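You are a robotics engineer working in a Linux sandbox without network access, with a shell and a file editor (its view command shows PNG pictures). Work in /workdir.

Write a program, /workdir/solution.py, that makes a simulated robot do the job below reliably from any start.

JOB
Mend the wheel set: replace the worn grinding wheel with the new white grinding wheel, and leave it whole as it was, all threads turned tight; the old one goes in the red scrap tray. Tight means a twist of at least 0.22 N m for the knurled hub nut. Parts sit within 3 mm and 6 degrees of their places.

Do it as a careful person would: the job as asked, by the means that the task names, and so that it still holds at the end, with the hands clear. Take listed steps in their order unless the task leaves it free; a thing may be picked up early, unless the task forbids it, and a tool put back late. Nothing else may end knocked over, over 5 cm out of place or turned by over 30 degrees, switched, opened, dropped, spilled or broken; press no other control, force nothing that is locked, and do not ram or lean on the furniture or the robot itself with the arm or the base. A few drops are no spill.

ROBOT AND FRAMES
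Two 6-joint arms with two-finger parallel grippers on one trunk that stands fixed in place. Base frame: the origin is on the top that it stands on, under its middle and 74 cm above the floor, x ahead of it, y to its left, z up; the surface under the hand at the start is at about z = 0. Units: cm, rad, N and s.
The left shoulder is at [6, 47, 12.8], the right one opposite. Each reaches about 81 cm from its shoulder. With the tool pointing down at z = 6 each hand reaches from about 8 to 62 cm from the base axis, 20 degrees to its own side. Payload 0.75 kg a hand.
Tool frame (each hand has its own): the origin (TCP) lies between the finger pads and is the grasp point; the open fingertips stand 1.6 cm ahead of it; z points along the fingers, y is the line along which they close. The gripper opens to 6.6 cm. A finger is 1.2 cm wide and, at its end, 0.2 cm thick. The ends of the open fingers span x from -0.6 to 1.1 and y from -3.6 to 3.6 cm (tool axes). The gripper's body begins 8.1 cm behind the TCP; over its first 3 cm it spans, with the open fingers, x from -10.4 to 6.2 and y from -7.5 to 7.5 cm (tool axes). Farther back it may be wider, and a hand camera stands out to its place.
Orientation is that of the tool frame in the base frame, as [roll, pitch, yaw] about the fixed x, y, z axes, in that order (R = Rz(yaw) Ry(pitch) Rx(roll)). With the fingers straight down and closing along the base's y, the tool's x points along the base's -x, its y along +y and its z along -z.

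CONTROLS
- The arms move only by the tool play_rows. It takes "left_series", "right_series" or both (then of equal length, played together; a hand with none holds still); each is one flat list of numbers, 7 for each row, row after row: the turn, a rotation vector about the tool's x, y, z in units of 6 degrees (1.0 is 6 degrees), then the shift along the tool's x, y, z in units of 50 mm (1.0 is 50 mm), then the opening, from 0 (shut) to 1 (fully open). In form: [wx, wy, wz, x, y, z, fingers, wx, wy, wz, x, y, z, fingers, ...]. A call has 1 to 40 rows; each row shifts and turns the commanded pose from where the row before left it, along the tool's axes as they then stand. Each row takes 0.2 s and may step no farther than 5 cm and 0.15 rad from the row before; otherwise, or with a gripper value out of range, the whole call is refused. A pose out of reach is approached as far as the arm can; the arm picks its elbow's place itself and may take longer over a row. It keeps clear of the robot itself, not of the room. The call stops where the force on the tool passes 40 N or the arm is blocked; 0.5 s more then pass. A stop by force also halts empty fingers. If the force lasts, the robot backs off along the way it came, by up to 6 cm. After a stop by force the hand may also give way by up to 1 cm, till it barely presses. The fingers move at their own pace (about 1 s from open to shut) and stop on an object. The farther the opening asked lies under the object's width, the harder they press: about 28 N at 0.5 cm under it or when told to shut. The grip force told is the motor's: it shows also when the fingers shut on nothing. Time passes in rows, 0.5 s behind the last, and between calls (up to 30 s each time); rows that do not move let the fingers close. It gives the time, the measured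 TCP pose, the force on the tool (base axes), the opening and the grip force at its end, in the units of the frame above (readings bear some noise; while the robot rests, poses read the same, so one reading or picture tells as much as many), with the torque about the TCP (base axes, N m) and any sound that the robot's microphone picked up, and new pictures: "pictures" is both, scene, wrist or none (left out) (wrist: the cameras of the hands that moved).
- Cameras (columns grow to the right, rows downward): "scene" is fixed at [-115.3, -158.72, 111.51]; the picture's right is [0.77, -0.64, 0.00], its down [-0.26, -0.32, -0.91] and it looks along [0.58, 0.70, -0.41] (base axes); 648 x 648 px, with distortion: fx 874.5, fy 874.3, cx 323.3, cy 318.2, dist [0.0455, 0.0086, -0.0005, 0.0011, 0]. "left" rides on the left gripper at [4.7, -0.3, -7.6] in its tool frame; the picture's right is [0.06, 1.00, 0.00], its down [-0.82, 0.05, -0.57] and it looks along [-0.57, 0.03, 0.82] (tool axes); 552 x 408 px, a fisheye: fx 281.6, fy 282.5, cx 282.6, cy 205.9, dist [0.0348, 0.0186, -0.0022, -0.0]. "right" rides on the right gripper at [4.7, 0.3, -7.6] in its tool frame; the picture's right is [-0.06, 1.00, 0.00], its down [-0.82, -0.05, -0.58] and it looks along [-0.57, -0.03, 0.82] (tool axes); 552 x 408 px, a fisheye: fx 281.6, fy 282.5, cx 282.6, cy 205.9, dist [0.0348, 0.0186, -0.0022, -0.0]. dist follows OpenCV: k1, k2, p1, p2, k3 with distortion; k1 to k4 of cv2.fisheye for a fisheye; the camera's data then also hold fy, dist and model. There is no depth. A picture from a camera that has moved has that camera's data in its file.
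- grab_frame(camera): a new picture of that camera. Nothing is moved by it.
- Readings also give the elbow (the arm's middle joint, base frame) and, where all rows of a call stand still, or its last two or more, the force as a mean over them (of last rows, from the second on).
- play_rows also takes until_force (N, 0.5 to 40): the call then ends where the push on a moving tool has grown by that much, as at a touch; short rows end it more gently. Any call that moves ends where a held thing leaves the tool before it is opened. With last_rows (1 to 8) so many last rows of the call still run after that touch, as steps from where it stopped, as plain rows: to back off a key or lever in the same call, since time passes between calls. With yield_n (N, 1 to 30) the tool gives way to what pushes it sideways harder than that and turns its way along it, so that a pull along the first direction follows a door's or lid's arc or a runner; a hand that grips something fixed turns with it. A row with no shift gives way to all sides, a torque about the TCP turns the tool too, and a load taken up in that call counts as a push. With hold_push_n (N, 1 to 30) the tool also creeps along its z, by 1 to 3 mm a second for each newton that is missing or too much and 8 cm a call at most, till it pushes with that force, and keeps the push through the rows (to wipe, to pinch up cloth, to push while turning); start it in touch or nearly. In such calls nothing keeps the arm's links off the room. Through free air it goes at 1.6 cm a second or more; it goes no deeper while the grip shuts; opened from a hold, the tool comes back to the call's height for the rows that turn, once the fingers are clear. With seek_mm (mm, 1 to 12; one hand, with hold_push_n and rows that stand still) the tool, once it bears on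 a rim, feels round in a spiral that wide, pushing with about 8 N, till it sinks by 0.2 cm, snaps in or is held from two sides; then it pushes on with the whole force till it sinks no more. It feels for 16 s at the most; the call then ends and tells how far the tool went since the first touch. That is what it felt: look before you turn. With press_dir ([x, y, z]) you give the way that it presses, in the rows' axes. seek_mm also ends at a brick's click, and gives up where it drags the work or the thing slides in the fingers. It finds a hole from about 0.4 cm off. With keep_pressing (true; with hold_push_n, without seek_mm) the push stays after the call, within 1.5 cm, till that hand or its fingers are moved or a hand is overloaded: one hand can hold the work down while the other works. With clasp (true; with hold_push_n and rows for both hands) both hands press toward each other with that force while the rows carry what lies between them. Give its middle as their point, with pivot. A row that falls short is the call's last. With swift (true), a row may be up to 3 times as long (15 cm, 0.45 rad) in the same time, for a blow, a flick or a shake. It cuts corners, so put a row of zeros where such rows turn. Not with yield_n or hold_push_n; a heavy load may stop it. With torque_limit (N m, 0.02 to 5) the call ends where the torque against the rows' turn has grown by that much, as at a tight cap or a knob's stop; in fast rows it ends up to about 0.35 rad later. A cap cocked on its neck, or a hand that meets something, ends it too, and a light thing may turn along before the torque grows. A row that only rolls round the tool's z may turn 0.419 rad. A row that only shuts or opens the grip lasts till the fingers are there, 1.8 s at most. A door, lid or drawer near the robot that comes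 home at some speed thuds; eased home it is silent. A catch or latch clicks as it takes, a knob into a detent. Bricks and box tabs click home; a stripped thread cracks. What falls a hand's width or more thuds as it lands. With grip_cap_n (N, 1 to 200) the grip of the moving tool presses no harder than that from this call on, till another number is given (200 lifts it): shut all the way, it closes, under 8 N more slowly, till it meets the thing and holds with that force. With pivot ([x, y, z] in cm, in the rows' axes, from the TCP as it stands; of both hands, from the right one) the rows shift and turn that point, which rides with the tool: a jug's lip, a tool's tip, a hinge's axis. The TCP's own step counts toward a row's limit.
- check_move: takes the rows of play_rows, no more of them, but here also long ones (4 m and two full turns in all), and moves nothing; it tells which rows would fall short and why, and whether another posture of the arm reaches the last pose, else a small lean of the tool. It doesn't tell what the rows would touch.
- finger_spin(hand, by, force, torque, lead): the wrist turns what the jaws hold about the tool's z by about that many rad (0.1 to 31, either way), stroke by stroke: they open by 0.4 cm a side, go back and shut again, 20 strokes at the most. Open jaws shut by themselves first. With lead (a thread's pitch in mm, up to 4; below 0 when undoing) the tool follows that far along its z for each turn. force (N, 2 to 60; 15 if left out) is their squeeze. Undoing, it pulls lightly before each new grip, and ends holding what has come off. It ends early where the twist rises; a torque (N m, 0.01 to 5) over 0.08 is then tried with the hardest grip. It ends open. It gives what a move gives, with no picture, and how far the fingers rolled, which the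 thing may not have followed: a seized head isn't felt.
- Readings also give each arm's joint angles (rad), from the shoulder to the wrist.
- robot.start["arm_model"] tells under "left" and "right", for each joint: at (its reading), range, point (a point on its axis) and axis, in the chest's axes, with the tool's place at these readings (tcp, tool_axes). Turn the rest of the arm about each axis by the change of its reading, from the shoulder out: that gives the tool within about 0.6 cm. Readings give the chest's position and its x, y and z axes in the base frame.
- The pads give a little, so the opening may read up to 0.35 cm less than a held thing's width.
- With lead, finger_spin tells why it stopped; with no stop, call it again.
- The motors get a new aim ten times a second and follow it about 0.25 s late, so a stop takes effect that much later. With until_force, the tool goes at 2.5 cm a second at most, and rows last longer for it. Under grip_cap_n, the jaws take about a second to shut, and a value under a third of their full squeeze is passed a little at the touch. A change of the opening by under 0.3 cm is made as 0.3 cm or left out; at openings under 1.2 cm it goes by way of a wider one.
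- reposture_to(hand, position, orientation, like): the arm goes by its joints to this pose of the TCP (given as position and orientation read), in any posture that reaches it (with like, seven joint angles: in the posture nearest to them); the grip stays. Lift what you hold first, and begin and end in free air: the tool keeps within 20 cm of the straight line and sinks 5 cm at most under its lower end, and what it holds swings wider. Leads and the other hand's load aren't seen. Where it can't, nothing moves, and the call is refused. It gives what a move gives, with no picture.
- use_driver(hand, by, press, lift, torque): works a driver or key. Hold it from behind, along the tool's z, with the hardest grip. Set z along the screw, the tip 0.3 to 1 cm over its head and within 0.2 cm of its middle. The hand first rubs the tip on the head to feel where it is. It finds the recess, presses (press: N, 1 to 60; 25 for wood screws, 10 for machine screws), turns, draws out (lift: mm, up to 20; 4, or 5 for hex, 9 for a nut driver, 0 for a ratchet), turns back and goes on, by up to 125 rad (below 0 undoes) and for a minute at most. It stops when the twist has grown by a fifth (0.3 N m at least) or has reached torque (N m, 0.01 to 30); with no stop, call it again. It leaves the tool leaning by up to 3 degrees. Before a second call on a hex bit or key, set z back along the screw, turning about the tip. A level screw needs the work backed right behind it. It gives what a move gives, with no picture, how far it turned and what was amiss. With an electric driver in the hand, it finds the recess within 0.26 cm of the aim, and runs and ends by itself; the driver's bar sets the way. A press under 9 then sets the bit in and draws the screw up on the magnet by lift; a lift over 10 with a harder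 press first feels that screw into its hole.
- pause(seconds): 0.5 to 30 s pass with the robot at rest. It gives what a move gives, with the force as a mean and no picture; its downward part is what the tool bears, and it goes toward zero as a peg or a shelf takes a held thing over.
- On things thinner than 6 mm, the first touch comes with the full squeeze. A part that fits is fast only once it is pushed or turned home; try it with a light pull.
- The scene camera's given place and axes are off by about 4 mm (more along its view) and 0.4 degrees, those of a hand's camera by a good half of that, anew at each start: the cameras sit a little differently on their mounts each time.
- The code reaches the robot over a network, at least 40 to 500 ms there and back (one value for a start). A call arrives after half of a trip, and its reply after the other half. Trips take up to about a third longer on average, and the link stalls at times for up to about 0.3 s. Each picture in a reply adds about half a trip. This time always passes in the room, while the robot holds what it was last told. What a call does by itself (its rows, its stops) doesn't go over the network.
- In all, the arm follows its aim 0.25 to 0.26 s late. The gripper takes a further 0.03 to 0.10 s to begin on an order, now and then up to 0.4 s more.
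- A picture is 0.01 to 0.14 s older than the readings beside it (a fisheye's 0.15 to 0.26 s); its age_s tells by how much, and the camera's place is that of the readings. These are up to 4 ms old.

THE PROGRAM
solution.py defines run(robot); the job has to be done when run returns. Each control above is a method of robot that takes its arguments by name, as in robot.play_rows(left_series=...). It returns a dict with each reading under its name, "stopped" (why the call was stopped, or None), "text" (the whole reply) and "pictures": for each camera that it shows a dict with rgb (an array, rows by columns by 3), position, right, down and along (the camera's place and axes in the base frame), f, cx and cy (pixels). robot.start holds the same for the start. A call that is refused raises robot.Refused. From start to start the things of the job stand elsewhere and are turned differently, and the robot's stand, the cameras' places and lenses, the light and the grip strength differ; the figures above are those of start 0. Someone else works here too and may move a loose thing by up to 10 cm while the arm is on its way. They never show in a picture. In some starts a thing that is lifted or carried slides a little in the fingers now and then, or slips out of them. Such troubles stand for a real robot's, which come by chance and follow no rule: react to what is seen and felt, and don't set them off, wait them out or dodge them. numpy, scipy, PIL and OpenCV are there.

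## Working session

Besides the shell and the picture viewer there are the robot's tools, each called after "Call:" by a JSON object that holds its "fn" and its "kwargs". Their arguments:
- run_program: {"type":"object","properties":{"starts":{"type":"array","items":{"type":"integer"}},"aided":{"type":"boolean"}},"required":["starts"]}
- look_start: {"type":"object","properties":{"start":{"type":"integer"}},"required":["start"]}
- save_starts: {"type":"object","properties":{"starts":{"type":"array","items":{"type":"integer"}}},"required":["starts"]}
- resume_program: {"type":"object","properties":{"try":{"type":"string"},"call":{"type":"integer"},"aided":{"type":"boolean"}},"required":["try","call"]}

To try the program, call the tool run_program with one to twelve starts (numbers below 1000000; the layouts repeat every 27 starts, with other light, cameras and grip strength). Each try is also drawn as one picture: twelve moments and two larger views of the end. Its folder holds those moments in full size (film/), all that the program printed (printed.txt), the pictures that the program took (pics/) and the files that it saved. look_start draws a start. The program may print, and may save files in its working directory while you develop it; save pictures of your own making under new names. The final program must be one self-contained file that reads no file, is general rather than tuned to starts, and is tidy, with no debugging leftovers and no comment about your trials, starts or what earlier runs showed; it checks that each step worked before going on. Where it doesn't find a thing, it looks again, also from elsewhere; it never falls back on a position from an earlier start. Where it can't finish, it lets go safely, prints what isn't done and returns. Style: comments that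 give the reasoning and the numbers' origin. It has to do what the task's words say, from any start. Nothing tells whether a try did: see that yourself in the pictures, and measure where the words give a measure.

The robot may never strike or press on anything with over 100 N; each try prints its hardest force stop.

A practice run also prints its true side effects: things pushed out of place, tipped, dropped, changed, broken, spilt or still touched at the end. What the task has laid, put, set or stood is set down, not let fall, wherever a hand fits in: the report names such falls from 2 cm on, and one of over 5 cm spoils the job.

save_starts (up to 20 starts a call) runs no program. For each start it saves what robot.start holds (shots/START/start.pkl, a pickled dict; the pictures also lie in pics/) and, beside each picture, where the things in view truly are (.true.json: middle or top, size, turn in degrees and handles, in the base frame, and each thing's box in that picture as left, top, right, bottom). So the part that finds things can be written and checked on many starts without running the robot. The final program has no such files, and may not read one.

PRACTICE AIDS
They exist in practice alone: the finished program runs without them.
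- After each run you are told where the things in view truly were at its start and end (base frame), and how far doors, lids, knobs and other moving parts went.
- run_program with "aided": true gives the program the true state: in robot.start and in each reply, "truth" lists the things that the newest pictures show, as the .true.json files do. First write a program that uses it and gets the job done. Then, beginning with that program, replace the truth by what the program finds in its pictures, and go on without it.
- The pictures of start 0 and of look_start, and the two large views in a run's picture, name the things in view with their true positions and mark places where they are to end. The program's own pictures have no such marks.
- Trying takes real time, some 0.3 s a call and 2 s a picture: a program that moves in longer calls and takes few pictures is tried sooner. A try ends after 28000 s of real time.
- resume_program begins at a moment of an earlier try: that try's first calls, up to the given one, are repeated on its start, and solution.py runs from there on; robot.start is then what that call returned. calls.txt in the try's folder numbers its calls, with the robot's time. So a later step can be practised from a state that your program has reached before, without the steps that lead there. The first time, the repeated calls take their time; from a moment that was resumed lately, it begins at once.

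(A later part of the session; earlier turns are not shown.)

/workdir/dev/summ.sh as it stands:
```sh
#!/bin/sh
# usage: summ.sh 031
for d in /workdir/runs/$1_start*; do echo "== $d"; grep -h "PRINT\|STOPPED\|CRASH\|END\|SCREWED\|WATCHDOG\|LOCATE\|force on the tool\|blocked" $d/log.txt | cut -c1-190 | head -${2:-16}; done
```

Call:
{"fn": "run_program", "kwargs": {"starts": [5,11,12,13,14,16,17,18,20,21,22,23], "aided": true}}

```text
start 5: the program ran to its end; ended at 747 s after 453 calls; force stops 0; side effects: none; picture: runs/032_start5/film.png
truly, at the start (base frame, cm): white grinding wheel middle [1.7, 19.8, 4.1], turned -30.0 degrees; green wheel spacer middle [18.0, 7.5, 9.5], turned -90.0 degrees; pink grinding wheel middle [18.0, 7.5, 11.4], turned -90.0 degrees; steel flange middle [18.0, 7.5, 12.8], turned -90.0 degrees; brass thrust collar middle [18.0, 7.5, 14.4], turned -90.0 degrees; knurled hub nut middle [18.0, 7.5, 16.2], turned -90.0 degrees; worn grinding wheel middle [18.0, 7.5, 7.6], turned -90.0 degrees; scrap top [11.6, -17.8, 0.4], turned -79.0 degrees; wheel rest middle [33.0, 23.5, 2.3], turned -90.0 degrees; wheel rest middle [19.0, 38.5, 2.3], turned -90.0 degrees; leaflet middle [51.8, 8.9, 13.3], turned -83.0 degrees; safety goggles middle [58.0, -36.5, 3.7], turned -110.0 degrees; wheel rest middle [1.7, 19.8, 2.3], turned -55.0 degrees
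truly, at the end (base frame, cm): white grinding wheel middle [18.0, 7.5, 7.6], turned 27.0 degrees; green wheel spacer middle [18.0, 7.5, 9.5], turned -89.0 degrees; pink grinding wheel middle [18.0, 7.5, 11.4], turned -89.0 degrees; steel flange middle [18.0, 7.5, 12.8], turned 180.0 degrees; brass thrust collar middle [18.0, 7.5, 14.4], turned -90.0 degrees; knurled hub nut middle [18.0, 7.5, 16.2], turned 54.0 degrees; worn grinding wheel middle [11.5, -19.0, 1.1], turned -83.0 degrees; scrap top [11.6, -17.9, 0.4], turned -79.0 degrees; wheel rest middle [19.0, 38.5, 2.3], turned -90.0 degrees; wheel rest middle [33.0, 23.5, 2.3], turned -90.0 degrees; safety goggles middle [58.0, -36.5, 3.7], turned -110.0 degrees; work gloves middle [58.3, 50.3, 1.3], turned -78.0 degrees
Trying again, since the pink wheel does not show in the fingers.

start 11: the program ran to its end; ended at 758 s after 468 calls; force stops 0; side effects: none; picture: runs/032_start11/film.png
truly, at the start (base frame, cm): white grinding wheel middle [16.1, 25.7, 4.1], turned -80.0 degrees; pink grinding wheel middle [18.0, 7.5, 11.4], turned -90.0 degrees; steel flange middle [18.0, 7.5, 12.8], turned -90.0 degrees; brass thrust collar middle [18.0, 7.5, 14.4], turned -90.0 degrees; knurled hub nut middle [18.0, 7.5, 16.2], turned -90.0 degrees; worn grinding wheel middle [18.0, 7.5, 7.6], turned -90.0 degrees; scrap top [17.1, -22.8, 0.4], turned -96.0 degrees; wheel rest middle [33.0, 23.5, 2.3], turned -90.0 degrees; wheel rest middle [16.1, 25.7, 2.3], turned -105.0 degrees; wheel rest middle [19.0, 38.5, 2.3], turned -90.0 degrees; leaflet middle [51.4, -0.4, 13.3], turned -84.0 degrees; safety goggles middle [58.0, -36.5, 3.7], turned -110.0 degrees; red scrap tray middle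 [17.1, -22.8, 1.5], turned -96.0 degrees
truly, at the end (base frame, cm): white grinding wheel middle [18.0, 7.5, 7.6], turned -102.0 degrees; pink grinding wheel middle [18.0, 7.5, 11.4], turned -126.0 degrees; steel flange middle [18.0, 7.5, 12.8], turned -89.0 degrees; brass thrust collar middle [18.0, 7.5, 14.4], turned -117.0 degrees; knurled hub nut middle [18.0, 7.5, 16.2], turned 55.0 degrees; worn grinding wheel middle [17.0, -22.1, 1.1], turned -98.0 degrees; scrap top [17.1, -22.8, 0.4], turned -96.0 degrees; wheel rest middle [19.0, 38.5, 2.3], turned -90.0 degrees; wheel rest middle [33.0, 23.5, 2.3], turned -90.0 degrees; wheel rest middle [16.1, 25.7, 2.3], turned -105.0 degrees; red scrap tray middle [17.1, -22.8, 1.5], turned -96.0 degrees; safety goggles middle [58.0, -36.5, 3.7], turned -110.0 degrees; work gloves middle [58.3, 50.3, 1.3], turned -78.0 degrees
Trying again, since the spacer is not in the fingers.

start 12: the program ran to its end; ended at 773 s after 506 calls; force stops 0; side effects: none; picture: runs/032_start12/film.png
truly, at the start (base frame, cm): white grinding wheel middle [8.1, 19.1, 4.1], turned -57.0 degrees; green wheel spacer middle [18.0, 7.5, 9.5], turned -90.0 degrees; pink grinding wheel middle [18.0, 7.5, 11.4], turned -90.0 degrees; steel flange middle [18.0, 7.5, 12.8], turned -90.0 degrees; brass thrust collar middle [18.0, 7.5, 14.4], turned -90.0 degrees; knurled hub nut middle [18.0, 7.5, 16.2], turned -90.0 degrees; worn grinding wheel middle [18.0, 7.5, 7.6], turned -90.0 degrees; scrap top [24.1, -20.8, 0.4], turned -59.0 degrees; wheel rest middle [33.0, 23.5, 2.3], turned -90.0 degrees; wheel rest middle [19.0, 38.5, 2.3], turned -90.0 degrees; wheel rest middle [8.1, 19.1, 2.3], turned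 -82.0 degrees; safety goggles middle [58.0, -36.5, 3.7], turned -110.0 degrees; red scrap tray middle [24.1, -20.8, 1.5], turned -59.0 degrees; leaflet middle [55.4, 1.8, 13.3], turned -85.0 degrees
truly, at the end (base frame, cm): white grinding wheel middle [18.0, 7.5, 7.6], turned -11.0 degrees; green wheel spacer middle [18.0, 7.5, 9.5], turned -90.0 degrees; pink grinding wheel middle [17.9, 7.5, 11.4], turned -90.0 degrees; steel flange middle [18.0, 7.5, 12.8], turned 180.0 degrees; brass thrust collar middle [18.0, 7.5, 14.4], turned -90.0 degrees; knurled hub nut middle [18.0, 7.5, 16.2], turned 44.0 degrees; worn grinding wheel middle [24.2, -22.0, 1.1], turned -60.0 degrees; scrap top [24.1, -20.8, 0.4], turned -59.0 degrees; wheel rest middle [19.0, 38.5, 2.3], turned -90.0 degrees; wheel rest middle [33.0, 23.5, 2.3], turned -90.0 degrees; red scrap tray middle [24.1, -20.8, 1.5], turned -59.0 degrees; safety goggles middle [58.0, -36.5, 3.7], turned -110.0 degrees; work gloves middle [58.3, 50.3, 1.3], turned -78.0 degrees
Trying again, since the pink wheel does not show in the fingers.
Trying again, since the pink wheel is not where it was.

start 13: the program ran to its end; ended at 848 s after 506 calls; force stops 0; side effects: none; picture: runs/032_start13/film.png
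truly, at the start (base frame, cm): white grinding wheel middle [0.6, 21.0, 4.1], turned -82.0 degrees; pink grinding wheel middle [13.0, 2.5, 11.4], turned -90.0 degrees; steel flange middle [13.0, 2.5, 12.8], turned -90.0 degrees; brass thrust collar middle [13.0, 2.5, 14.4], turned -90.0 degrees; knurled hub nut middle [13.0, 2.5, 16.2], turned -90.0 degrees; worn grinding wheel middle [13.0, 2.5, 7.6], turned -90.0 degrees; scrap top [11.6, -24.2, 0.4], turned -80.0 degrees; wheel rest middle [28.0, 18.5, 2.3], turned -90.0 degrees; leaflet middle [50.3, 5.5, 13.3], turned -83.0 degrees; safety goggles middle [53.0, -41.5, 3.7], turned -110.0 degrees; wheel rest middle [14.0, 33.5, 2.3], turned -90.0 degrees; wheel rest middle [0.6, 21.0, 2.3], turned -107.0 degrees; red scrap tray middle [11.6, -24.2, 1.5], turned -80.0 degrees
truly, at the end (base frame, cm): white grinding wheel middle [13.0, 2.5, 7.6], turned -85.0 degrees; pink grinding wheel middle [13.0, 2.5, 11.4], turned -52.0 degrees; steel flange middle [13.0, 2.5, 12.8], turned -134.0 degrees; brass thrust collar middle [13.0, 2.5, 14.4], turned -150.0 degrees; knurled hub nut middle [13.0, 2.5, 16.2], turned -145.0 degrees; worn grinding wheel middle [11.2, -24.3, 1.1], turned -106.0 degrees; scrap top [11.6, -24.2, 0.4], turned -80.0 degrees; wheel rest middle [14.0, 33.5, 2.3], turned -90.0 degrees; safety goggles middle [53.0, -41.5, 3.7], turned -110.0 degrees; wheel rest middle [28.0, 18.5, 2.3], turned -90.0 degrees; red scrap tray middle [11.6, -24.2, 1.5], turned -80.0 degrees
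Trying again, since the nut is not in the fingers.

start 14: the program ran to its end; ended at 806 s after 441 calls; force stops 0; side effects: none; picture: runs/032_start14/film.png
truly, at the start (base frame, cm): white grinding wheel middle [1.9, 27.2, 4.1], turned -56.0 degrees; pink grinding wheel middle [18.0, 7.5, 11.4], turned -90.0 degrees; steel flange middle [18.0, 7.5, 12.8], turned -90.0 degrees; brass thrust collar middle [18.0, 7.5, 14.4], turned -90.0 degrees; knurled hub nut middle [18.0, 7.5, 16.2], turned -90.0 degrees; worn grinding wheel middle [18.0, 7.5, 7.6], turned -90.0 degrees; scrap top [20.8, -27.3, 0.4], turned -106.0 degrees; wheel rest middle [33.0, 23.5, 2.3], turned -90.0 degrees; wheel rest middle [19.0, 38.5, 2.3], turned -90.0 degrees; leaflet middle [50.5, 8.5, 13.3], turned -87.0 degrees; red scrap tray middle [20.8, -27.3, 1.5], turned -106.0 degrees; safety goggles middle [58.0, -36.5, 3.7], turned -110.0 degrees; wheel rest middle [1.9, 27.2, 2.3], turned -81.0 degrees
truly, at the end (base frame, cm): white grinding wheel middle [18.0, 7.6, 7.6], turned 22.0 degrees; pink grinding wheel middle [18.0, 7.5, 11.4], turned -90.0 degrees; steel flange middle [18.0, 7.5, 12.8], turned -90.0 degrees; brass thrust collar middle [18.0, 7.5, 14.4], turned -105.0 degrees; knurled hub nut middle [18.0, 7.5, 16.2], turned 46.0 degrees; worn grinding wheel middle [20.7, -27.0, 1.1], turned -90.0 degrees; scrap top [20.8, -27.3, 0.4], turned -106.0 degrees; wheel rest middle [19.0, 38.5, 2.3], turned -90.0 degrees; red scrap tray middle [20.8, -27.3, 1.5], turned -106.0 degrees; wheel rest middle [33.0, 23.5, 2.3], turned -90.0 degrees; safety goggles middle [58.0, -36.5, 3.7], turned -110.0 degrees; wheel rest middle [1.9, 27.2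, 2.3], turned -81.0 degrees

start 16: the program ran to its end; ended at 741 s after 465 calls; force stops 0; side effects: none; picture: runs/032_start16/film.png
truly, at the start (base frame, cm): white grinding wheel middle [15.1, 23.3, 4.1], turned -70.0 degrees; green wheel spacer middle [18.0, 7.5, 9.5], turned -90.0 degrees; pink grinding wheel middle [18.0, 7.5, 11.4], turned -90.0 degrees; steel flange middle [18.0, 7.5, 12.8], turned -90.0 degrees; brass thrust collar middle [18.0, 7.5, 14.4], turned -90.0 degrees; knurled hub nut middle [18.0, 7.5, 16.2], turned -90.0 degrees; worn grinding wheel middle [18.0, 7.5, 7.6], turned -90.0 degrees; scrap top [22.9, -28.3, 0.4], turned -92.0 degrees; wheel rest middle [33.0, 23.5, 2.3], turned -90.0 degrees; wheel rest middle [15.1, 23.3, 2.3], turned -95.0 degrees; leaflet middle [52.8, 3.1, 13.3], turned -94.0 degrees; red scrap tray middle [22.9, -28.3, 1.5], turned -92.0 degrees; wheel rest middle [19.0, 38.5, 2.3], turned -90.0 degrees; safety goggles middle [58.0, -36.5, 3.7], turned -110.0 degrees
truly, at the end (base frame, cm): white grinding wheel middle [18.0, 7.5, 7.6], turned -89.0 degrees; green wheel spacer middle [18.0, 7.5, 9.5], turned -89.0 degrees; pink grinding wheel middle [18.0, 7.5, 11.4], turned -135.0 degrees; steel flange middle [18.0, 7.5, 12.8], turned -59.0 degrees; brass thrust collar middle [18.0, 7.5, 14.4], turned -120.0 degrees; knurled hub nut middle [18.0, 7.5, 16.2], turned 60.0 degrees; worn grinding wheel middle [22.8, -27.6, 1.1], turned -99.0 degrees; scrap top [22.9, -28.3, 0.4], turned -92.0 degrees; wheel rest middle [19.0, 38.5, 2.3], turned -90.0 degrees; red scrap tray middle [22.9, -28.3, 1.5], turned -92.0 degrees; wheel rest middle [33.0, 23.5, 2.3], turned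 -90.0 degrees; wheel rest middle [15.1, 23.3, 2.3], turned -95.0 degrees; safety goggles middle [58.0, -36.5, 3.7], turned -110.0 degrees; work gloves middle [58.3, 50.3, 1.3], turned -78.0 degrees

start 17: the program ran to its end; ended at 823 s after 472 calls; force stops 0; side effects: none; picture: runs/032_start17/film.png
truly, at the start (base frame, cm): white grinding wheel middle [27.4, -10.2, 4.1], turned 138.0 degrees; green wheel spacer middle [12.0, 2.5, 9.5], turned 90.0 degrees; pink grinding wheel middle [12.0, 2.5, 11.4], turned 90.0 degrees; steel flange middle [12.0, 2.5, 12.8], turned 90.0 degrees; brass thrust collar middle [12.0, 2.5, 14.4], turned 90.0 degrees; knurled hub nut middle [12.0, 2.5, 16.2], turned 90.0 degrees; worn grinding wheel middle [12.0, 2.5, 7.6], turned 90.0 degrees; scrap top [22.4, 22.4, 0.4], turned 99.0 degrees; red scrap tray middle [22.4, 22.4, 1.5], turned 99.0 degrees; wheel rest middle [11.0, -28.5, 2.3], turned 90.0 degrees
truly, at the end (base frame, cm): white grinding wheel middle [12.0, 2.5, 7.6], turned 170.0 degrees; green wheel spacer middle [12.0, 2.5, 9.5], turned 119.0 degrees; pink grinding wheel middle [12.0, 2.5, 11.4], turned 0.0 degrees; steel flange middle [12.0, 2.5, 12.8], turned 76.0 degrees; brass thrust collar middle [12.0, 2.5, 14.4], turned -15.0 degrees; knurled hub nut middle [12.0, 2.5, 16.2], turned -100.0 degrees; worn grinding wheel middle [24.1, 22.4, 1.1], turned 143.0 degrees; scrap top [22.4, 22.4, 0.4], turned 99.0 degrees; wheel rest middle [11.0, -28.5, 2.3], turned 90.0 degrees; red scrap tray middle [22.4, 22.4, 1.5], turned 99.0 degrees

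start 18: the program ran to its end; ended at 730 s after 463 calls; force stops 0; side effects: none; picture: runs/032_start18/film.png
truly, at the start (base frame, cm): white grinding wheel middle [6.7, 17.1, 4.1], turned -63.0 degrees; green wheel spacer middle [13.0, 2.5, 9.5], turned -90.0 degrees; pink grinding wheel middle [13.0, 2.5, 11.4], turned -90.0 degrees; steel flange middle [13.0, 2.5, 12.8], turned -90.0 degrees; brass thrust collar middle [13.0, 2.5, 14.4], turned -90.0 degrees; knurled hub nut middle [13.0, 2.5, 16.2], turned -90.0 degrees; worn grinding wheel middle [13.0, 2.5, 7.6], turned -90.0 degrees; scrap top [22.0, -23.9, 0.4], turned -96.0 degrees; wheel rest middle [28.0, 18.5, 2.3], turned -90.0 degrees; leaflet middle [50.3, -4.5, 13.3], turned -98.0 degrees; red scrap tray middle [22.0, -23.9, 1.5], turned -96.0 degrees; wheel rest middle [6.7, 17.1, 2.3], turned -88.0 degrees; wheel rest middle [14.0, 33.5, 2.3], turned -90.0 degrees
truly, at the end (base frame, cm): white grinding wheel middle [13.0, 2.5, 7.6], turned -72.0 degrees; green wheel spacer middle [13.0, 2.5, 9.5], turned -150.0 degrees; pink grinding wheel middle [13.0, 2.5, 11.4], turned -105.0 degrees; steel flange middle [13.0, 2.5, 12.8], turned -63.0 degrees; brass thrust collar middle [13.0, 2.5, 14.4], turned -135.0 degrees; knurled hub nut middle [13.0, 2.5, 16.2], turned 83.0 degrees; worn grinding wheel middle [22.8, -23.8, 1.1], turned -165.0 degrees; scrap top [22.0, -23.9, 0.4], turned -96.0 degrees; safety goggles middle [53.0, -41.5, 3.7], turned -110.0 degrees; wheel rest middle [14.0, 33.5, 2.3], turned -90.0 degrees; red scrap tray middle [22.0, -23.9, 1.5], turned -96.0 degrees; work gloves middle [53.3, 45.3, 1.3], turned -78.0 degrees; wheel rest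 middle [28.0, 18.5, 2.3], turned -90.0 degrees

start 20: the program ran to its end; ended at 708 s after 443 calls; force stops 0; side effects: none; picture: runs/032_start20/film.png
truly, at the start (base frame, cm): white grinding wheel middle [1.0, 15.4, 4.1], turned -96.0 degrees; pink grinding wheel middle [18.0, 7.5, 11.4], turned -90.0 degrees; steel flange middle [18.0, 7.5, 12.8], turned -90.0 degrees; brass thrust collar middle [18.0, 7.5, 14.4], turned -90.0 degrees; knurled hub nut middle [18.0, 7.5, 16.2], turned -90.0 degrees; worn grinding wheel middle [18.0, 7.5, 7.6], turned -90.0 degrees; scrap top [14.3, -18.8, 0.4], turned -78.0 degrees; wheel rest middle [33.0, 23.5, 2.3], turned -90.0 degrees; wheel rest middle [19.0, 38.5, 2.3], turned -90.0 degrees; leaflet middle [53.4, 7.9, 13.3], turned -80.0 degrees; safety goggles middle [58.0, -36.5, 3.7], turned -110.0 degrees; wheel rest middle [1.0, 15.4, 2.3], turned -121.0 degrees
truly, at the end (base frame, cm): white grinding wheel middle [18.0, 7.5, 7.6], turned -62.0 degrees; pink grinding wheel middle [18.0, 7.5, 11.4], turned -90.0 degrees; steel flange middle [18.0, 7.5, 12.8], turned -179.0 degrees; brass thrust collar middle [18.0, 7.5, 14.4], turned -90.0 degrees; knurled hub nut middle [18.0, 7.5, 16.2], turned 39.0 degrees; worn grinding wheel middle [14.7, -20.4, 1.1], turned -89.0 degrees; scrap top [14.4, -18.8, 0.4], turned -78.0 degrees; wheel rest middle [19.0, 38.5, 2.3], turned -90.0 degrees; wheel rest middle [33.0, 23.5, 2.3], turned -90.0 degrees; safety goggles middle [58.0, -36.5, 3.7], turned -110.0 degrees; work gloves middle [58.3, 50.3, 1.3], turned -78.0 degrees; red scrap tray middle [14.4, -18.8, 1.5], turned -78.0 degrees

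start 21: the program ran to its end; ended at 856 s after 454 calls; force stops 0; side effects: none; picture: runs/032_start21/film.png
truly, at the start (base frame, cm): white grinding wheel middle [20.5, -8.9, 4.1], turned 135.0 degrees; pink grinding wheel middle [12.0, 2.5, 11.4], turned 90.0 degrees; steel flange middle [12.0, 2.5, 12.8], turned 90.0 degrees; brass thrust collar middle [12.0, 2.5, 14.4], turned 90.0 degrees; knurled hub nut middle [12.0, 2.5, 16.2], turned 90.0 degrees; worn grinding wheel middle [12.0, 2.5, 7.6], turned 90.0 degrees; scrap top [19.8, 26.2, 0.4], turned 104.0 degrees; red scrap tray middle [19.8, 26.2, 1.5], turned 104.0 degrees; wheel rest middle [11.0, -28.5, 2.3], turned 90.0 degrees; wheel rest middle [20.5, -8.9, 2.3], turned 110.0 degrees
truly, at the end (base frame, cm): white grinding wheel middle [12.0, 2.5, 7.6], turned 93.0 degrees; pink grinding wheel middle [12.0, 2.5, 11.4], turned 90.0 degrees; steel flange middle [12.0, 2.5, 12.8], turned 79.0 degrees; brass thrust collar middle [12.0, 2.5, 14.4], turned 95.0 degrees; knurled hub nut middle [12.0, 2.5, 16.2], turned -137.0 degrees; worn grinding wheel middle [18.6, 26.0, 1.1], turned 149.0 degrees; scrap top [19.6, 26.2, 0.4], turned 104.0 degrees; red scrap tray middle [19.6, 26.2, 1.5], turned 104.0 degrees; wheel rest middle [11.0, -28.5, 2.3], turned 90.0 degrees

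start 22: the program ran to its end; ended at 989 s after 549 calls; force stops 0; side effects: none; picture: runs/032_start22/film.png
truly, at the start (base frame, cm): white grinding wheel middle [27.1, -7.1, 4.1], turned 120.0 degrees; green wheel spacer middle [12.0, 2.5, 9.5], turned 90.0 degrees; pink grinding wheel middle [12.0, 2.5, 11.4], turned 90.0 degrees; steel flange middle [12.0, 2.5, 12.8], turned 90.0 degrees; brass thrust collar middle [12.0, 2.5, 14.4], turned 90.0 degrees; knurled hub nut middle [12.0, 2.5, 16.2], turned 90.0 degrees; worn grinding wheel middle [12.0, 2.5, 7.6], turned 90.0 degrees; scrap top [11.2, 23.1, 0.4], turned 83.0 degrees; red scrap tray middle [11.2, 23.1, 1.5], turned 83.0 degrees; wheel rest middle [11.0, -28.5, 2.3], turned 90.0 degrees; wheel rest middle [27.1, -7.1, 2.3], turned 95.0 degrees
truly, at the end (base frame, cm): white grinding wheel middle [12.0, 2.5, 7.6], turned 154.0 degrees; green wheel spacer middle [12.0, 2.5, 9.5], turned -143.0 degrees; pink grinding wheel middle [12.0, 2.5, 11.4], turned 106.0 degrees; steel flange middle [12.0, 2.5, 12.8], turned 75.0 degrees; brass thrust collar middle [12.0, 2.5, 14.4], turned 75.0 degrees; knurled hub nut middle [12.0, 2.5, 16.2], turned -146.0 degrees; worn grinding wheel middle [10.1, 23.2, 1.1], turned 65.0 degrees; scrap top [11.2, 23.1, 0.4], turned 83.0 degrees; wheel rest middle [11.0, -28.5, 2.3], turned 90.0 degrees; red scrap tray middle [11.2, 23.1, 1.5], turned 83.0 degrees
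Trying again, since the spacer is not in the fingers.
Trying again, since the spacer did not come up.
Trying again, since no way was found to move the spacer.

start 23: the program ran to its end; ended at 825 s after 481 calls; force stops 0; side effects: none; picture: runs/032_start23/film.png
truly, at the start (base frame, cm): white grinding wheel middle [10.7, 18.3, 4.1], turned -55.0 degrees; pink grinding wheel middle [13.0, 2.5, 11.4], turned -90.0 degrees; steel flange middle [13.0, 2.5, 12.8], turned -90.0 degrees; brass thrust collar middle [13.0, 2.5, 14.4], turned -90.0 degrees; knurled hub nut middle [13.0, 2.5, 16.2], turned -90.0 degrees; worn grinding wheel middle [13.0, 2.5, 7.6], turned -90.0 degrees; scrap top [14.2, -22.1, 0.4], turned -116.0 degrees; wheel rest middle [28.0, 18.5, 2.3], turned -90.0 degrees; leaflet middle [48.4, -6.4, 13.3], turned -83.0 degrees; wheel rest middle [10.7, 18.3, 2.3], turned -80.0 degrees; red scrap tray middle [14.2, -22.1, 1.5], turned -116.0 degrees; wheel rest middle [14.0, 33.5, 2.3], turned -90.0 degrees
truly, at the end (base frame, cm): white grinding wheel middle [13.0, 2.5, 7.6], turned -67.0 degrees; green wheel spacer middle [13.0, 2.5, 9.5], turned -104.0 degrees; pink grinding wheel middle [13.0, 2.5, 11.4], turned -128.0 degrees; steel flange middle [13.0, 2.5, 12.8], turned -31.0 degrees; brass thrust collar middle [13.0, 2.5, 14.4], turned -91.0 degrees; knurled hub nut middle [13.0, 2.5, 16.2], turned 79.0 degrees; worn grinding wheel middle [13.3, -21.7, 1.1], turned -84.0 degrees; scrap top [14.2, -22.1, 0.4], turned -116.0 degrees; safety goggles middle [53.0, -41.5, 3.7], turned -110.0 degrees; wheel rest middle [14.0, 33.5, 2.3], turned -90.0 degrees; work gloves middle [53.2, 45.3, 1.3],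 turned -78.0 degrees; red scrap tray middle [14.2, -22.1, 1.5], turned -116.0 degrees; wheel rest middle [28.0, 18.5, 2.3], turned -90.0 degrees
```

```bash
cd /workdir; ls; ls src dev; wc -l src/*; sh dev/summ.sh 032 | head -150
```

```text
__pycache__
dev
old
pics
runs
shots
solution.py
src
start0
dev:
anal.py
anal2.py
base0.py
base1.py
build.sh
cam0.py
coll0.py
dbg.py
dims.py
exp1.py
exp10.py
exp2.py
exp3.py
exp4.py
exp5.py
exp6.py
exp7.py
exp8.py
exp9.py
exp_common.py
exp_mast.py
feas.py
fitlog.py
kin.py
layouts.py
ld.py
mock.py
mont.py
off.py
r_job.py
r_survey.py
rec.py
servo.py
servo2.py
sub.py
summ.sh
t_col.py
t_elbow.py
t_grip.py
t_map.py
t_mast.py
t_mast2.py
t_plan.py
t_ring.py
t_servo.py
t_sites.py
t_supp.py
t_surv.py
t_why.py
t_worn.py
views.py
vis1.py
why.py

src:
10_geometry.py
20_things.py
30_vision.py
40_arm.py
50_room.py
60_ways.py
70_survey.py
80_handling.py
90_job.py
  201 src/10_geometry.py
  172 src/20_things.py
  267 src/30_vision.py
  221 src/40_arm.py
  135 src/50_room.py
  296 src/60_ways.py
  179 src/70_survey.py
  292 src/80_handling.py
  149 src/90_job.py
 1912 total
== /workdir/runs/032_start11
#193 320s PRINT Trying again, since the spacer is not in the fingers.
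#194 320s LOCATE spacer [18.   7.7 14.8] err [0.03 0.   6.55] tilt 0.1/0 true [18.0, 7.5, 9.5]
#201 327s LOCATED spacer [17.95  7.68  8.2 ] err [-0.02 -0.01 -0.05] tilt 0.0/0 true [18.0, 7.5, 9.5] hub
#463 752s SCREWED True
#468 758s END [] cpu 48.705840776 wall 632.9037671089172
== /workdir/runs/032_start12
#199 297s PRINT Trying again, since the pink wheel does not show in the fingers.
#336 520s PRINT Trying again, since the pink wheel is not where it was.
#337 520s LOCATE pink wheel [32.05 24.06  3.4 ] err [-0.05  0.16 -0.05] tilt 0.0/0 true [32.9, 23.8, 4.1]
#349 537s LOCATED pink wheel [32.07 24.02  3.4 ] err [-0.02  0.12 -0.05] tilt 0.0/0 true [32.9, 23.8, 4.1] rest
#501 767s SCREWED True
#506 772s END [] cpu 51.035170142 wall 611.9520635604858
== /workdir/runs/032_start13
#105 200s PRINT Trying again, since the nut is not in the fingers.
#106 200s LOCATE nut [13.29  2.23 18.23] err [-0.   -0.07  2.43] tilt 0.1/0 true [13.0, 2.5, 16.8]
#114 209s LOCATED nut [13.37  2.01 15.15] err [ 0.08 -0.28 -0.65] tilt 0.0/0 true [13.0, 2.5, 16.8] hub
#501 842s SCREWED True
#506 848s END [] cpu 55.502120122 wall 718.4570345878601
== /workdir/runs/032_start14
#436 799s SCREWED True
#441 806s END [] cpu 45.80949697 wall 644.7007474899292
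== /workdir/runs/032_start16
#460 735s SCREWED True
#465 741s END [] cpu 46.582784681 wall 633.3122754096985
== /workdir/runs/032_start17
#467 816s SCREWED True
#472 823s END [] cpu 52.532467308 wall 685.9527795314789
== /workdir/runs/032_start18
#458 724s SCREWED True
#463 730s END [] cpu 47.422043374 wall 599.4449834823608
== /workdir/runs/032_start20
#438 702s SCREWED True
#443 708s END [] cpu 47.133188109 wall 623.506427526474
== /workdir/runs/032_start21
#449 848s SCREWED True
#454 856s END [] cpu 52.857746711 wall 648.7067375183105
== /workdir/runs/032_start22
#197 360s PRINT Trying again, since the spacer is not in the fingers.
#198 360s LOCATE spacer [ 8.39 -2.09 18.17] err [ 7.9  31.76 16.52] tilt 0.3/90 true [0.1, -33.9, 2.9]
#224 412s LOCATED spacer [  2.35 -33.14   0.  ] err [ 1.77 -0.28 -1.65] tilt 0.0/90 true [0.2, -32.9, 2.9] None
#243 445s PRINT Trying again, since the spacer did not come up.
#244 445s LOCATE spacer [  0.19 -32.74   0.  ] err [-0.29  1.12 -1.65] tilt 0.0/90 true [0.1, -33.9, 2.9]
#255 461s LOCATED spacer [  0.41 -34.19  -0.  ] err [-0.07 -0.33 -1.65] tilt 0.0/90 true [0.1, -33.9, 2.9] None
#262 475s PRINT Trying again, since no way was found to move the spacer.
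#263 475s LOCATE spacer [  2.63 -35.54   0.  ] err [ 2.15 -1.68 -1.65] tilt 0.0/90 true [0.1, -33.9, 2.9]
#275 504s LOCATED spacer [  2.76 -33.13  -0.  ] err [ 0.38 -0.17 -0.05] tilt 0.0/180 true [2.0, -33.0, 1.3] None
#544 982s SCREWED True
#549 989s END [] cpu 82.860127031 wall 777.1684923171997
== /workdir/runs/032_start23
#476 818s SCREWED True
#481 824s END [] cpu 50.369477111 wall 617.0818402767181
== /workdir/runs/032_start5
#173 286s PRINT Trying again, since the pink wheel does not show in the fingers.
#448 740s SCREWED True
#453 746s END [] cpu 48.286359248 wall 655.1203248500824
```

```bash
cd /workdir; cat src/10_geometry.py src/20_things.py
```

```text
import itertools

import numpy as np
import cv2
from scipy.spatial.transform import Rotation

UP = np.array([0.0, 0.0, 1.0])


class Trouble(Exception):
    """The job can't go on."""


class Mishap(Trouble):
    """A step went wrong in a way that is worth another attempt."""


# ---------------------------------------------------------------- geometry

def about(axis, angle):
    """Rotation matrices about a coordinate axis (0, 1, 2), for one angle or an array of them."""
    R, i, j = np.zeros(np.shape(angle) + (3, 3)), (axis + 1) % 3, (axis + 2) % 3
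    R[..., axis, axis], R[..., i, i], R[..., j, j] = 1, np.cos(angle), np.cos(angle)
    R[..., j, i], R[..., i, j] = np.sin(angle), -np.sin(angle)
    return R


def from_rotvec(vector):
    return Rotation.from_rotvec(vector).as_matrix()


def to_rotvec(matrix):
    return Rotation.from_matrix(matrix).as_rotvec()


def unit(v):
    return v / (np.linalg.norm(v, axis=-1, keepdims=True) + 1e-12)


def wrap(angle):
    return (angle + np.pi) % (2 * np.pi) - np.pi


def heading(angle):
    return np.array([np.cos(angle), np.sin(angle), 0.0])


def axes(z, x):
    """The frame with this z axis whose x axis is as near to `x` as can be."""
    z = unit(np.asarray(z, float))
    x = unit(x - z * np.dot(x, z))
    return np.column_stack([x, np.cross(z, x), z])


def between(poses, step=1.5, turn=0.08):
    """Poses (position, rotation) along straight lines through the given ones, as two arrays."""
    ps, Rs = [poses[0][0]], [poses[0][1]]
    for (p0, R0), (p1, R1) in zip(poses, poses[1:]):
        w = to_rotvec(R0.T @ R1)
        n = max(1, int(np.ceil(max(np.linalg.norm(p1 - p0) / step, np.linalg.norm(w) / turn))))
        for t in np.arange(1, n + 1) / n:
            ps.append(p0 + t * (p1 - p0))
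            Rs.append(R0 @ from_rotvec(t * w))
    return np.array(ps), np.array(Rs)


# ---------------------------------------------------------------- kinematics

# Link vectors in cm with all joints at zero, worked out from robot.start["arm_model"].
UPPER_ARM, FOREARM, HAND = np.array([5.95, 0.0, 30.0]), 30.0, 19.98
PINCH = 5.8  # from the TCP to the middle of a wheel held by its rim; the fingers then lap it by 3.3 cm

# What the readings of an arm get wrong, with the spread expected of each figure: the zeros of
# the six joints (the wrist's make up the stated 2 to 6 degrees), the base's place and lean,
# and the hand camera's place and turn on its mount (stated as about 2 mm and 0.2 degrees).
ERROR_SPREAD = np.r_[np.radians([0.8, 0.8, 0.8, 3, 3, 3]), [0.5] * 3, np.radians([0.6] * 2),
                     [0.25] * 3, np.radians([0.25] * 3)]


class Chain:
    """Kinematics of one arm. With `error` at zero it is the model that the readings follow."""

    def __init__(self, side, start):
        model = start["arm_model"][side]
        self.sign = np.sign(model["axis"][0][2])
        self.shoulder = np.add(model["point"][1], start["chest position"])
        self.limits = np.delete(model["range"], 2, axis=0).T
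        self.error = np.zeros(len(ERROR_SPREAD))

    def base(self):
        return self.shoulder + self.error[6:9], from_rotvec(np.r_[self.error[9:11], 0.0])

    def links(self, q):
        """Orientations of the six links, then the places of shoulder, elbow, wrist and TCP."""
        q = np.asarray(q) + self.error[:6]
        shoulder, R = self.base()
        turns = []
        for j, axis in enumerate((2, 1, 1, 2, 1, 2)):
            R = R @ about(axis, q[..., j] * (self.sign if axis == 2 else 1))
            turns.append(R)
        elbow = shoulder + turns[1] @ UPPER_ARM
        wrist = elbow + FOREARM * turns[2][..., 2]
        return turns, shoulder + 0 * elbow, elbow, wrist, wrist + HAND * R[..., 2]

    def pose(self, q):
        turns, _, _, _, tcp = self.links(q)
        return tcp, turns[5]

    def jacobian(self, q):
        """Motion of the TCP (cm) and turn of the tool (rad) per radian of each joint."""
        turns, shoulder, elbow, wrist, tcp = self.links(q)
        ax = np.stack([R[..., 1] if j in (1, 2, 4) else self.sign * R[..., 2]
                       for j, R in enumerate(turns)], -2)
        at = np.stack([shoulder, shoulder, elbow, wrist, wrist, wrist], -2)
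        return np.cross(ax, tcp[..., None, :] - at), ax

    def torques(self, q, weight):
        """The torques (N m) on the joints from the arm's own weight, and from a wheel's in the fingers."""
        turns, (shift, turn) = self.links(q)[0], self.jacobian(q)
        # Mass times lever (kg m) of all that a joint carries; estimates that only have to fit the sag.
        hand = 0.08 * turns[5][..., 2]
        fore = hand + 0.45 * turns[2][..., 2]
        upper = fore + turns[1] @ [0.15, 0, 0.75]
        own = (np.cross(np.stack([upper, upper, fore, hand, hand, hand], -2), -9.81 * UP) * turn).sum(-1)
        return own, -weight / 100 * (shift + np.cross(turn, PINCH * turns[5][..., None, :, 2]))[..., 2]

    def solve(self, p, R, bend):
        """Elbow-up joint angles for poses, the wrist bent to the side `bend` (+1 or -1).

        NaN where out of reach; the limits are left to `margin`."""
        shoulder, lean = self.base()
        R = lean.T @ R
        d = (p - shoulder) @ lean - HAND * R[..., 2]
        upper, span = np.linalg.norm(UPPER_ARM), np.linalg.norm(d, axis=-1)
        span = np.where((span < upper + FOREARM - 0.1) & (span > 5), span, np.nan)
        yaw = np.arctan2(d[..., 1], d[..., 0])
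        line = np.arctan2(np.hypot(d[..., 0], d[..., 1]), d[..., 2])
        lift = (line - np.arccos((upper ** 2 + span ** 2 - FOREARM ** 2) / (2 * upper * span))
                - np.arctan2(UPPER_ARM[0], UPPER_ARM[2]))
        fore = line + np.arccos((FOREARM ** 2 + span ** 2 - upper ** 2) / (2 * FOREARM * span))
        M = np.swapaxes(about(2, yaw) @ about(1, np.nan_to_num(fore)), -1, -2) @ R
        roll = np.arctan2(bend * M[..., 1, 2], bend * M[..., 0, 2])
        spin = np.arctan2(bend * M[..., 2, 1], -bend * M[..., 2, 0])
        pitch = bend * np.arccos(np.clip(M[..., 2, 2], -1, 1))
        q = np.stack([self.sign * yaw, lift, fore - lift, self.sign * roll, pitch, self.sign * spin], -1)
        return wrap(q - self.error[:6])

    def margin(self, q):
        """How far (rad) the joints are from their ends; below zero also where there is no solution."""
        return np.nan_to_num(np.minimum(q - self.limits[0], self.limits[1] - q), nan=-1.0).min(-1)


BODY_SPHERES = 21  # so many of the hand's spheres, the last ones, are not on the fingers


def hand_spheres(gap):
    """The hand as spheres (x, y, z, radius) in the tool frame, the fingers `gap` cm apart.

    The rail and the bracket on -x have the stated spans; the fingers' taper is as the
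    other hand's camera sees it."""
    finger = [(0.25, 0.2, 1.2, 0.45), (0.2, 0.7, -0.4, 0.8), (0.9, 1.2, -2.5, 1.1), (-0.9, 1.2, -2.5, 1.1),
              (2.0, 1.6, -5.0, 1.3), (-2.0, 1.6, -5.0, 1.3), (1.2, 1.6, -7.0, 1.3), (-1.2, 1.6, -7.0, 1.3)]
    spheres = [(x, s * (gap / 2 + y), z, r) for s in (-1, 1) for x, y, z, r in finger]
    spheres += [(x, y, z, 0.3) for x in (-2, 2) for y in (-7.2, -4.5, 4.5, 7.2) for z in (-8.4, -10.2)]
    spheres += [(4.5, 0, -9, 1.8), (0, 0, -12, 3), (0, 0, -16, 3.3), (-5, 0, -13, 2), (-8.3, 0, -13, 2.9)]
    return np.array(spheres)


def arm_spheres(chain, q, hand):
    """Centres (poses, spheres, 3) and radii of the spheres on the hand, upper arm and forearm."""
    turns, shoulder, elbow, wrist, tcp = chain.links(np.atleast_2d(q))
    on_hand = tcp[:, None] + hand[:, :3] @ np.swapaxes(turns[5], 1, 2)
    on_arm = [shoulder + length * turns[1][..., 2] for length in (6, 12, 18, 24, 30)]
    on_arm += [elbow + t * (wrist - elbow) for t in np.linspace(0, 1, 6)]
    radii = [3.5, 3, 3, 3, 3, 3.6, 3.1, 3.1, 3.1, 3.1, 3.8]
    return np.concatenate([on_hand, np.stack(on_arm, 1)], 1), np.r_[hand[:, 3], radii]


def box_distance(excess):
    """Signed distance to a box or cylinder from how far a point lies beyond each of its half sizes."""
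    return np.linalg.norm(np.maximum(excess, 0), axis=-1) + np.minimum(excess.max(-1), 0)


def rod_distance(P, a, b, radius):
    v = np.subtract(b, a)
    t = np.clip((P - a) @ v / (v @ v), 0, 1)
    return np.linalg.norm(P - a - t[..., None] * v, axis=-1) - radius


def sphere_gaps(P, radii, Q, other_radii):
    return (np.linalg.norm(P[:, :, None] - Q[:, None], axis=-1) - other_radii).min(2) - radii


def base_distance(P, shoulder):
    """Distance to an arm's base: a cone round its plate and motor, the shoulder and the box behind it."""
    X = P - shoulder * [1, 1, 0]
    radial = np.hypot(X[..., 0], X[..., 1])
    cone = radial - np.interp(X[..., 2], (1.5, 9.0), (10.5, 6.5))
    return np.min([box_distance(np.stack([0.88 * cone, X[..., 2] - 9.0], -1)),
                   box_distance(np.stack([radial - 5.5, X[..., 2] - 16.0], -1)),
                   box_distance(np.abs(X - [-14, 0, 0]) - [6.5, 5.5, 6.0])], 0)


# ---------------------------------------------------------------- the things

# Colours (RGB) of upward faces in even light; pictures are scaled so that the bench has its one.
COLOURS = {"bench": (140, 165, 195), "pink": (255, 188, 200), "label": (76, 110, 190),
           "white": (246, 249, 246), "black": (62, 64, 69), "brass": (192, 166, 80),
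           "steel": (184, 189, 197), "green": (68, 140, 96), "tan": (172, 174, 170),
           "soot": (88, 90, 93), "faded": (112, 130, 164), "blue": (25, 45, 100),
           "red": (140, 27, 31), "grey": (130, 130, 128), "paper": (215, 210, 200)}


def disc(radius, foot, top, colour, bore=0.0):
    return ("disc", (radius, bore), foot, top, colour)


def block(half_x, half_y, foot, top, colour):
    return ("block", (half_x, half_y), foot, top, colour)


def wheel_shape(colour):
    """150 x 13 x 31.75 mm, as printed on the wheels' labels."""
    return [disc(7.5, 0, 1.3, colour, 1.7), disc(3.97, 1.3, 1.31, "label", 1.7)]


# Sizes in cm as measured in pictures, each thing from the middle of its foot and with the piece that
# is gripped first. The leaflet's block is larger than its sheet, since it is placed less exactly.
SHAPES = {
    "hub": [block(6, 6, 0, 1.05, "blue"), disc(2.4, 1.05, 5.9, "blue"), disc(2.9, 5.9, 6.9, "steel"),
            disc(1.52, 6.9, 14.9, "steel"), disc(1.3, 14.9, 16.65, "steel")],
    "worn wheel": [disc(7.5, 0, 1.3, "soot", 1.7), disc(6.85, 1.3, 1.305, "tan", 1.7),
                   disc(3.97, 1.3, 1.31, "faded", 1.7)],
    "white wheel": wheel_shape("white"), "pink wheel": wheel_shape("pink"),
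    "spacer": [disc(2.9, 0, 2.5, "green", 1.7)], "flange": [disc(2.9, 0, 1.6, "steel", 1.7)],
    "collar": [disc(2.25, 0, 1.5, "brass", 1.7)], "nut": [disc(2.48, 0, 2.0, "black", 1.4)],
    "rest": [disc(2.8, 0.63, 3.4, "white"), disc(4.5, 0, 0.63, "black"), disc(1.2, 3.4, 4.3, "white")],
    "tray": [block(10, 11, 0, 3, "red")],
    "leaflet": [block(1.5, 22, 0, 32, "paper")],
    "mast foot": [disc(5.0, 0, 4.3, "grey"), disc(4.0, 4.3, 11, "blue")], "mast": [disc(3.0, 0, 52, "blue")],
}

# Height of each part's foot on the hub: the hub's shoulder plus the parts under it.
SEATS = {"worn wheel": 6.9, "white wheel": 6.9, "spacer": 8.2, "pink wheel": 10.7, "flange": 12.0,
         "collar": 13.6, "nut": 15.15}
SPINDLE_TIP, SPINDLE_STEP = 16.65, 14.6  # under the step a bore has only 0.6 mm of play
ON_REST, IN_TRAY = 3.4, 0.4  # heights of a wheel's foot there


def circle(radius, z, count=16):
    t = np.linspace(0, 2 * np.pi, count, endpoint=False)
    return np.column_stack([radius * np.cos(t), radius * np.sin(t), z + 0 * t])


def rectangle(half_x, half_y, z):
    points = circle(1, z, 24)
    points[:, :2] *= [half_x, half_y] / np.abs(points[:, :2]).max(1, keepdims=True)
    return points


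def sheet(ys, zs, x=0.0):
    return np.array([(x, y, z) for y in ys for z in zs])


def wheel_marks(colour):
    return [(circle(7.0, 1.3), colour, True), (circle(4.6, 1.3), colour, True),
            (circle(3.5, 1.3), "label", True), (circle(8.5, 0.65), colour, False)]


def ring_marks(name):
    _, (radius, bore), _, top, colour = SHAPES[name][0]
    return [(circle(0.7 * radius + 0.3 * bore, top), colour, True), (circle(0.3 * radius + 0.7 * bore, top), colour, True),
            (circle(radius + 1.0, top / 2), colour, False)]


# How a thing is recognised: groups of points on and around it that must, or must not, have a colour.
MARKS = {
    "pink wheel": wheel_marks("pink"), "white wheel": wheel_marks("white"),
    "worn wheel": [(circle(7.2, 1.3), "soot", True), (circle(6.2, 1.3), "tan", True),
                   (circle(4.6, 1.3), "tan", True), (circle(3.4, 1.3), "faded", True)],
    **{name: ring_marks(name) for name in ("spacer", "flange", "collar", "nut")},
    "rest": [(circle(2.1, 3.4), "white", True), (circle(3.9, 0.63), "black", True),
             (circle(5.4, 0), "black", False)],
    "tray": [(rectangle(9.2, 10.2, 2.5), "red", True), (rectangle(11.3, 12.3, 1.5), "red", False)],
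    "leaflet": [(sheet((-20, 20), np.arange(2, 30, 3)), "paper", True),
                (sheet(np.arange(-18, 19, 3), (1.0, 29.5)), "paper", True),
                (sheet((-22.5, 22.5), np.arange(1, 14, 2)), "paper", False),
                (sheet(np.arange(-18, 19, 3), (-0.8,), -1.3), "paper", False)],
}


class Thing:
    """A thing of known shape, its pose, and what it is `on` (None: the bench)."""

    def __init__(self, name, p, R=None, on=None):
        self.name, self.pieces, self.on = name, SHAPES[name], on
        self.p, self.R = np.array(p, float), np.eye(3) if R is None else R
        self.radius, self.height = self.pieces[0][1][0], self.pieces[0][3]
        self.is_wheel = name.endswith("wheel")
        self.outlined = name not in ("leaflet", "mast", "mast foot")  # those shapes are only rough

    def distance(self, P):
        X = (P - self.p) @ self.R
        radial = np.hypot(X[..., 0], X[..., 1])[..., None]
        found = []
        for kind, size, foot, top, _ in self.pieces:
            across = radial - size[0] if kind == "disc" else np.abs(X[..., :2]) - size
            if self.name == "tray":  # only its walls, 0.5 cm thick, stand in the way
                across = np.abs(box_distance(across)[..., None] + 0.25) - 0.25
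            along = np.abs(X[..., 2:] - (foot + top) / 2) - (top - foot) / 2
            found.append(box_distance(np.concatenate([across, along], -1)))
        return np.min(found, 0)

    def outline(self, eye, step):
        """Points on all edges that `eye` might see, and the edges' directions (own frame)."""
        eye = (eye - self.p) @ self.R
        points, tangents = [], []

        def line(a, b):
            count = int(np.linalg.norm(b - a) / step)
            points.append(a + np.outer((np.arange(count) + 0.5) / max(count, 1), b - a))
            tangents.append(np.tile(unit(b - a), (count, 1)))

        for kind, size, foot, top, _ in self.pieces:
            for z in (top, foot) if top - foot > 0.1 else (top,):
                if kind == "block":
                    corners = np.array([(x * size[0], y * size[1], z)
                                        for x, y in ((1, 1), (1, -1), (-1, -1), (-1, 1))])
                    for i in range(4):
                        line(corners[i], corners[i - 1])
                else:
                    for radius in filter(None, size):
                        points.append(circle(radius, z, max(12, int(2 * np.pi * radius / step))))
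                        tangents.append(np.cross(UP, points[-1]) / radius)
            if kind == "disc" and np.hypot(*eye[:2]) > size[0]:
                for side in (-1, 1):
                    t = np.arctan2(eye[1], eye[0]) + side * np.arccos(size[0] / np.hypot(*eye[:2]))
                    line(size[0] * heading(t) + foot * UP, size[0] * heading(t) + top * UP)
        return np.vstack(points), np.vstack(tangents)


def cast_rays(things, eye, rays):
    """For each ray: how far it goes, the colour it meets and a number for that face (0: bench)."""
    depth = np.where(rays[:, 2] < -1e-6, eye[2] / np.maximum(-rays[:, 2], 1e-6), 1e4)
    colour = np.tile(np.array(COLOURS["bench"], float), (len(rays), 1))
    face, number = np.zeros(len(rays), int), 0
    for thing in things:
        o, d = (eye - thing.p) @ thing.R, rays @ thing.R
        d = np.where(np.abs(d) < 1e-9, 1e-9, d)
        a, b = d[:, 0] ** 2 + d[:, 1] ** 2, d[:, :2] @ o[:2]

        def through_tube(radius):
            square = b * b - a * (o[:2] @ o[:2] - radius ** 2)
            root = np.sqrt(np.maximum(square, 0))
            return (-b - root) / a, np.where(square > 0, (root - b) / a, -1e5)

        for kind, size, foot, top, name in thing.pieces:
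            number += 2
            near, far = np.sort([(foot - o[2]) / d[:, 2], (top - o[2]) / d[:, 2]], axis=0)
            if kind == "disc":
                enter, leave = through_tube(size[0])
            else:
                walls = np.sort([(s * np.array(size) - o[:2]) / d[:, :2] for s in (-1, 1)], axis=0)
                enter, leave = walls[0].max(1), walls[1].min(1)
            t = np.maximum(near, enter)
            if kind == "disc" and size[1]:
                enter, out = through_tube(size[1])
                t = np.where((enter < t) & (t < out), out, t)
            hit = (t < np.minimum(far, leave)) & (t > 0) & (t < depth)
            upright = (t > near)[hit]
            depth[hit], face[hit] = t[hit], number + upright
            colour[hit] = np.outer(np.where(upright, 0.72, 1.0), COLOURS[name])  # sides get less light
    return depth, colour, face
```

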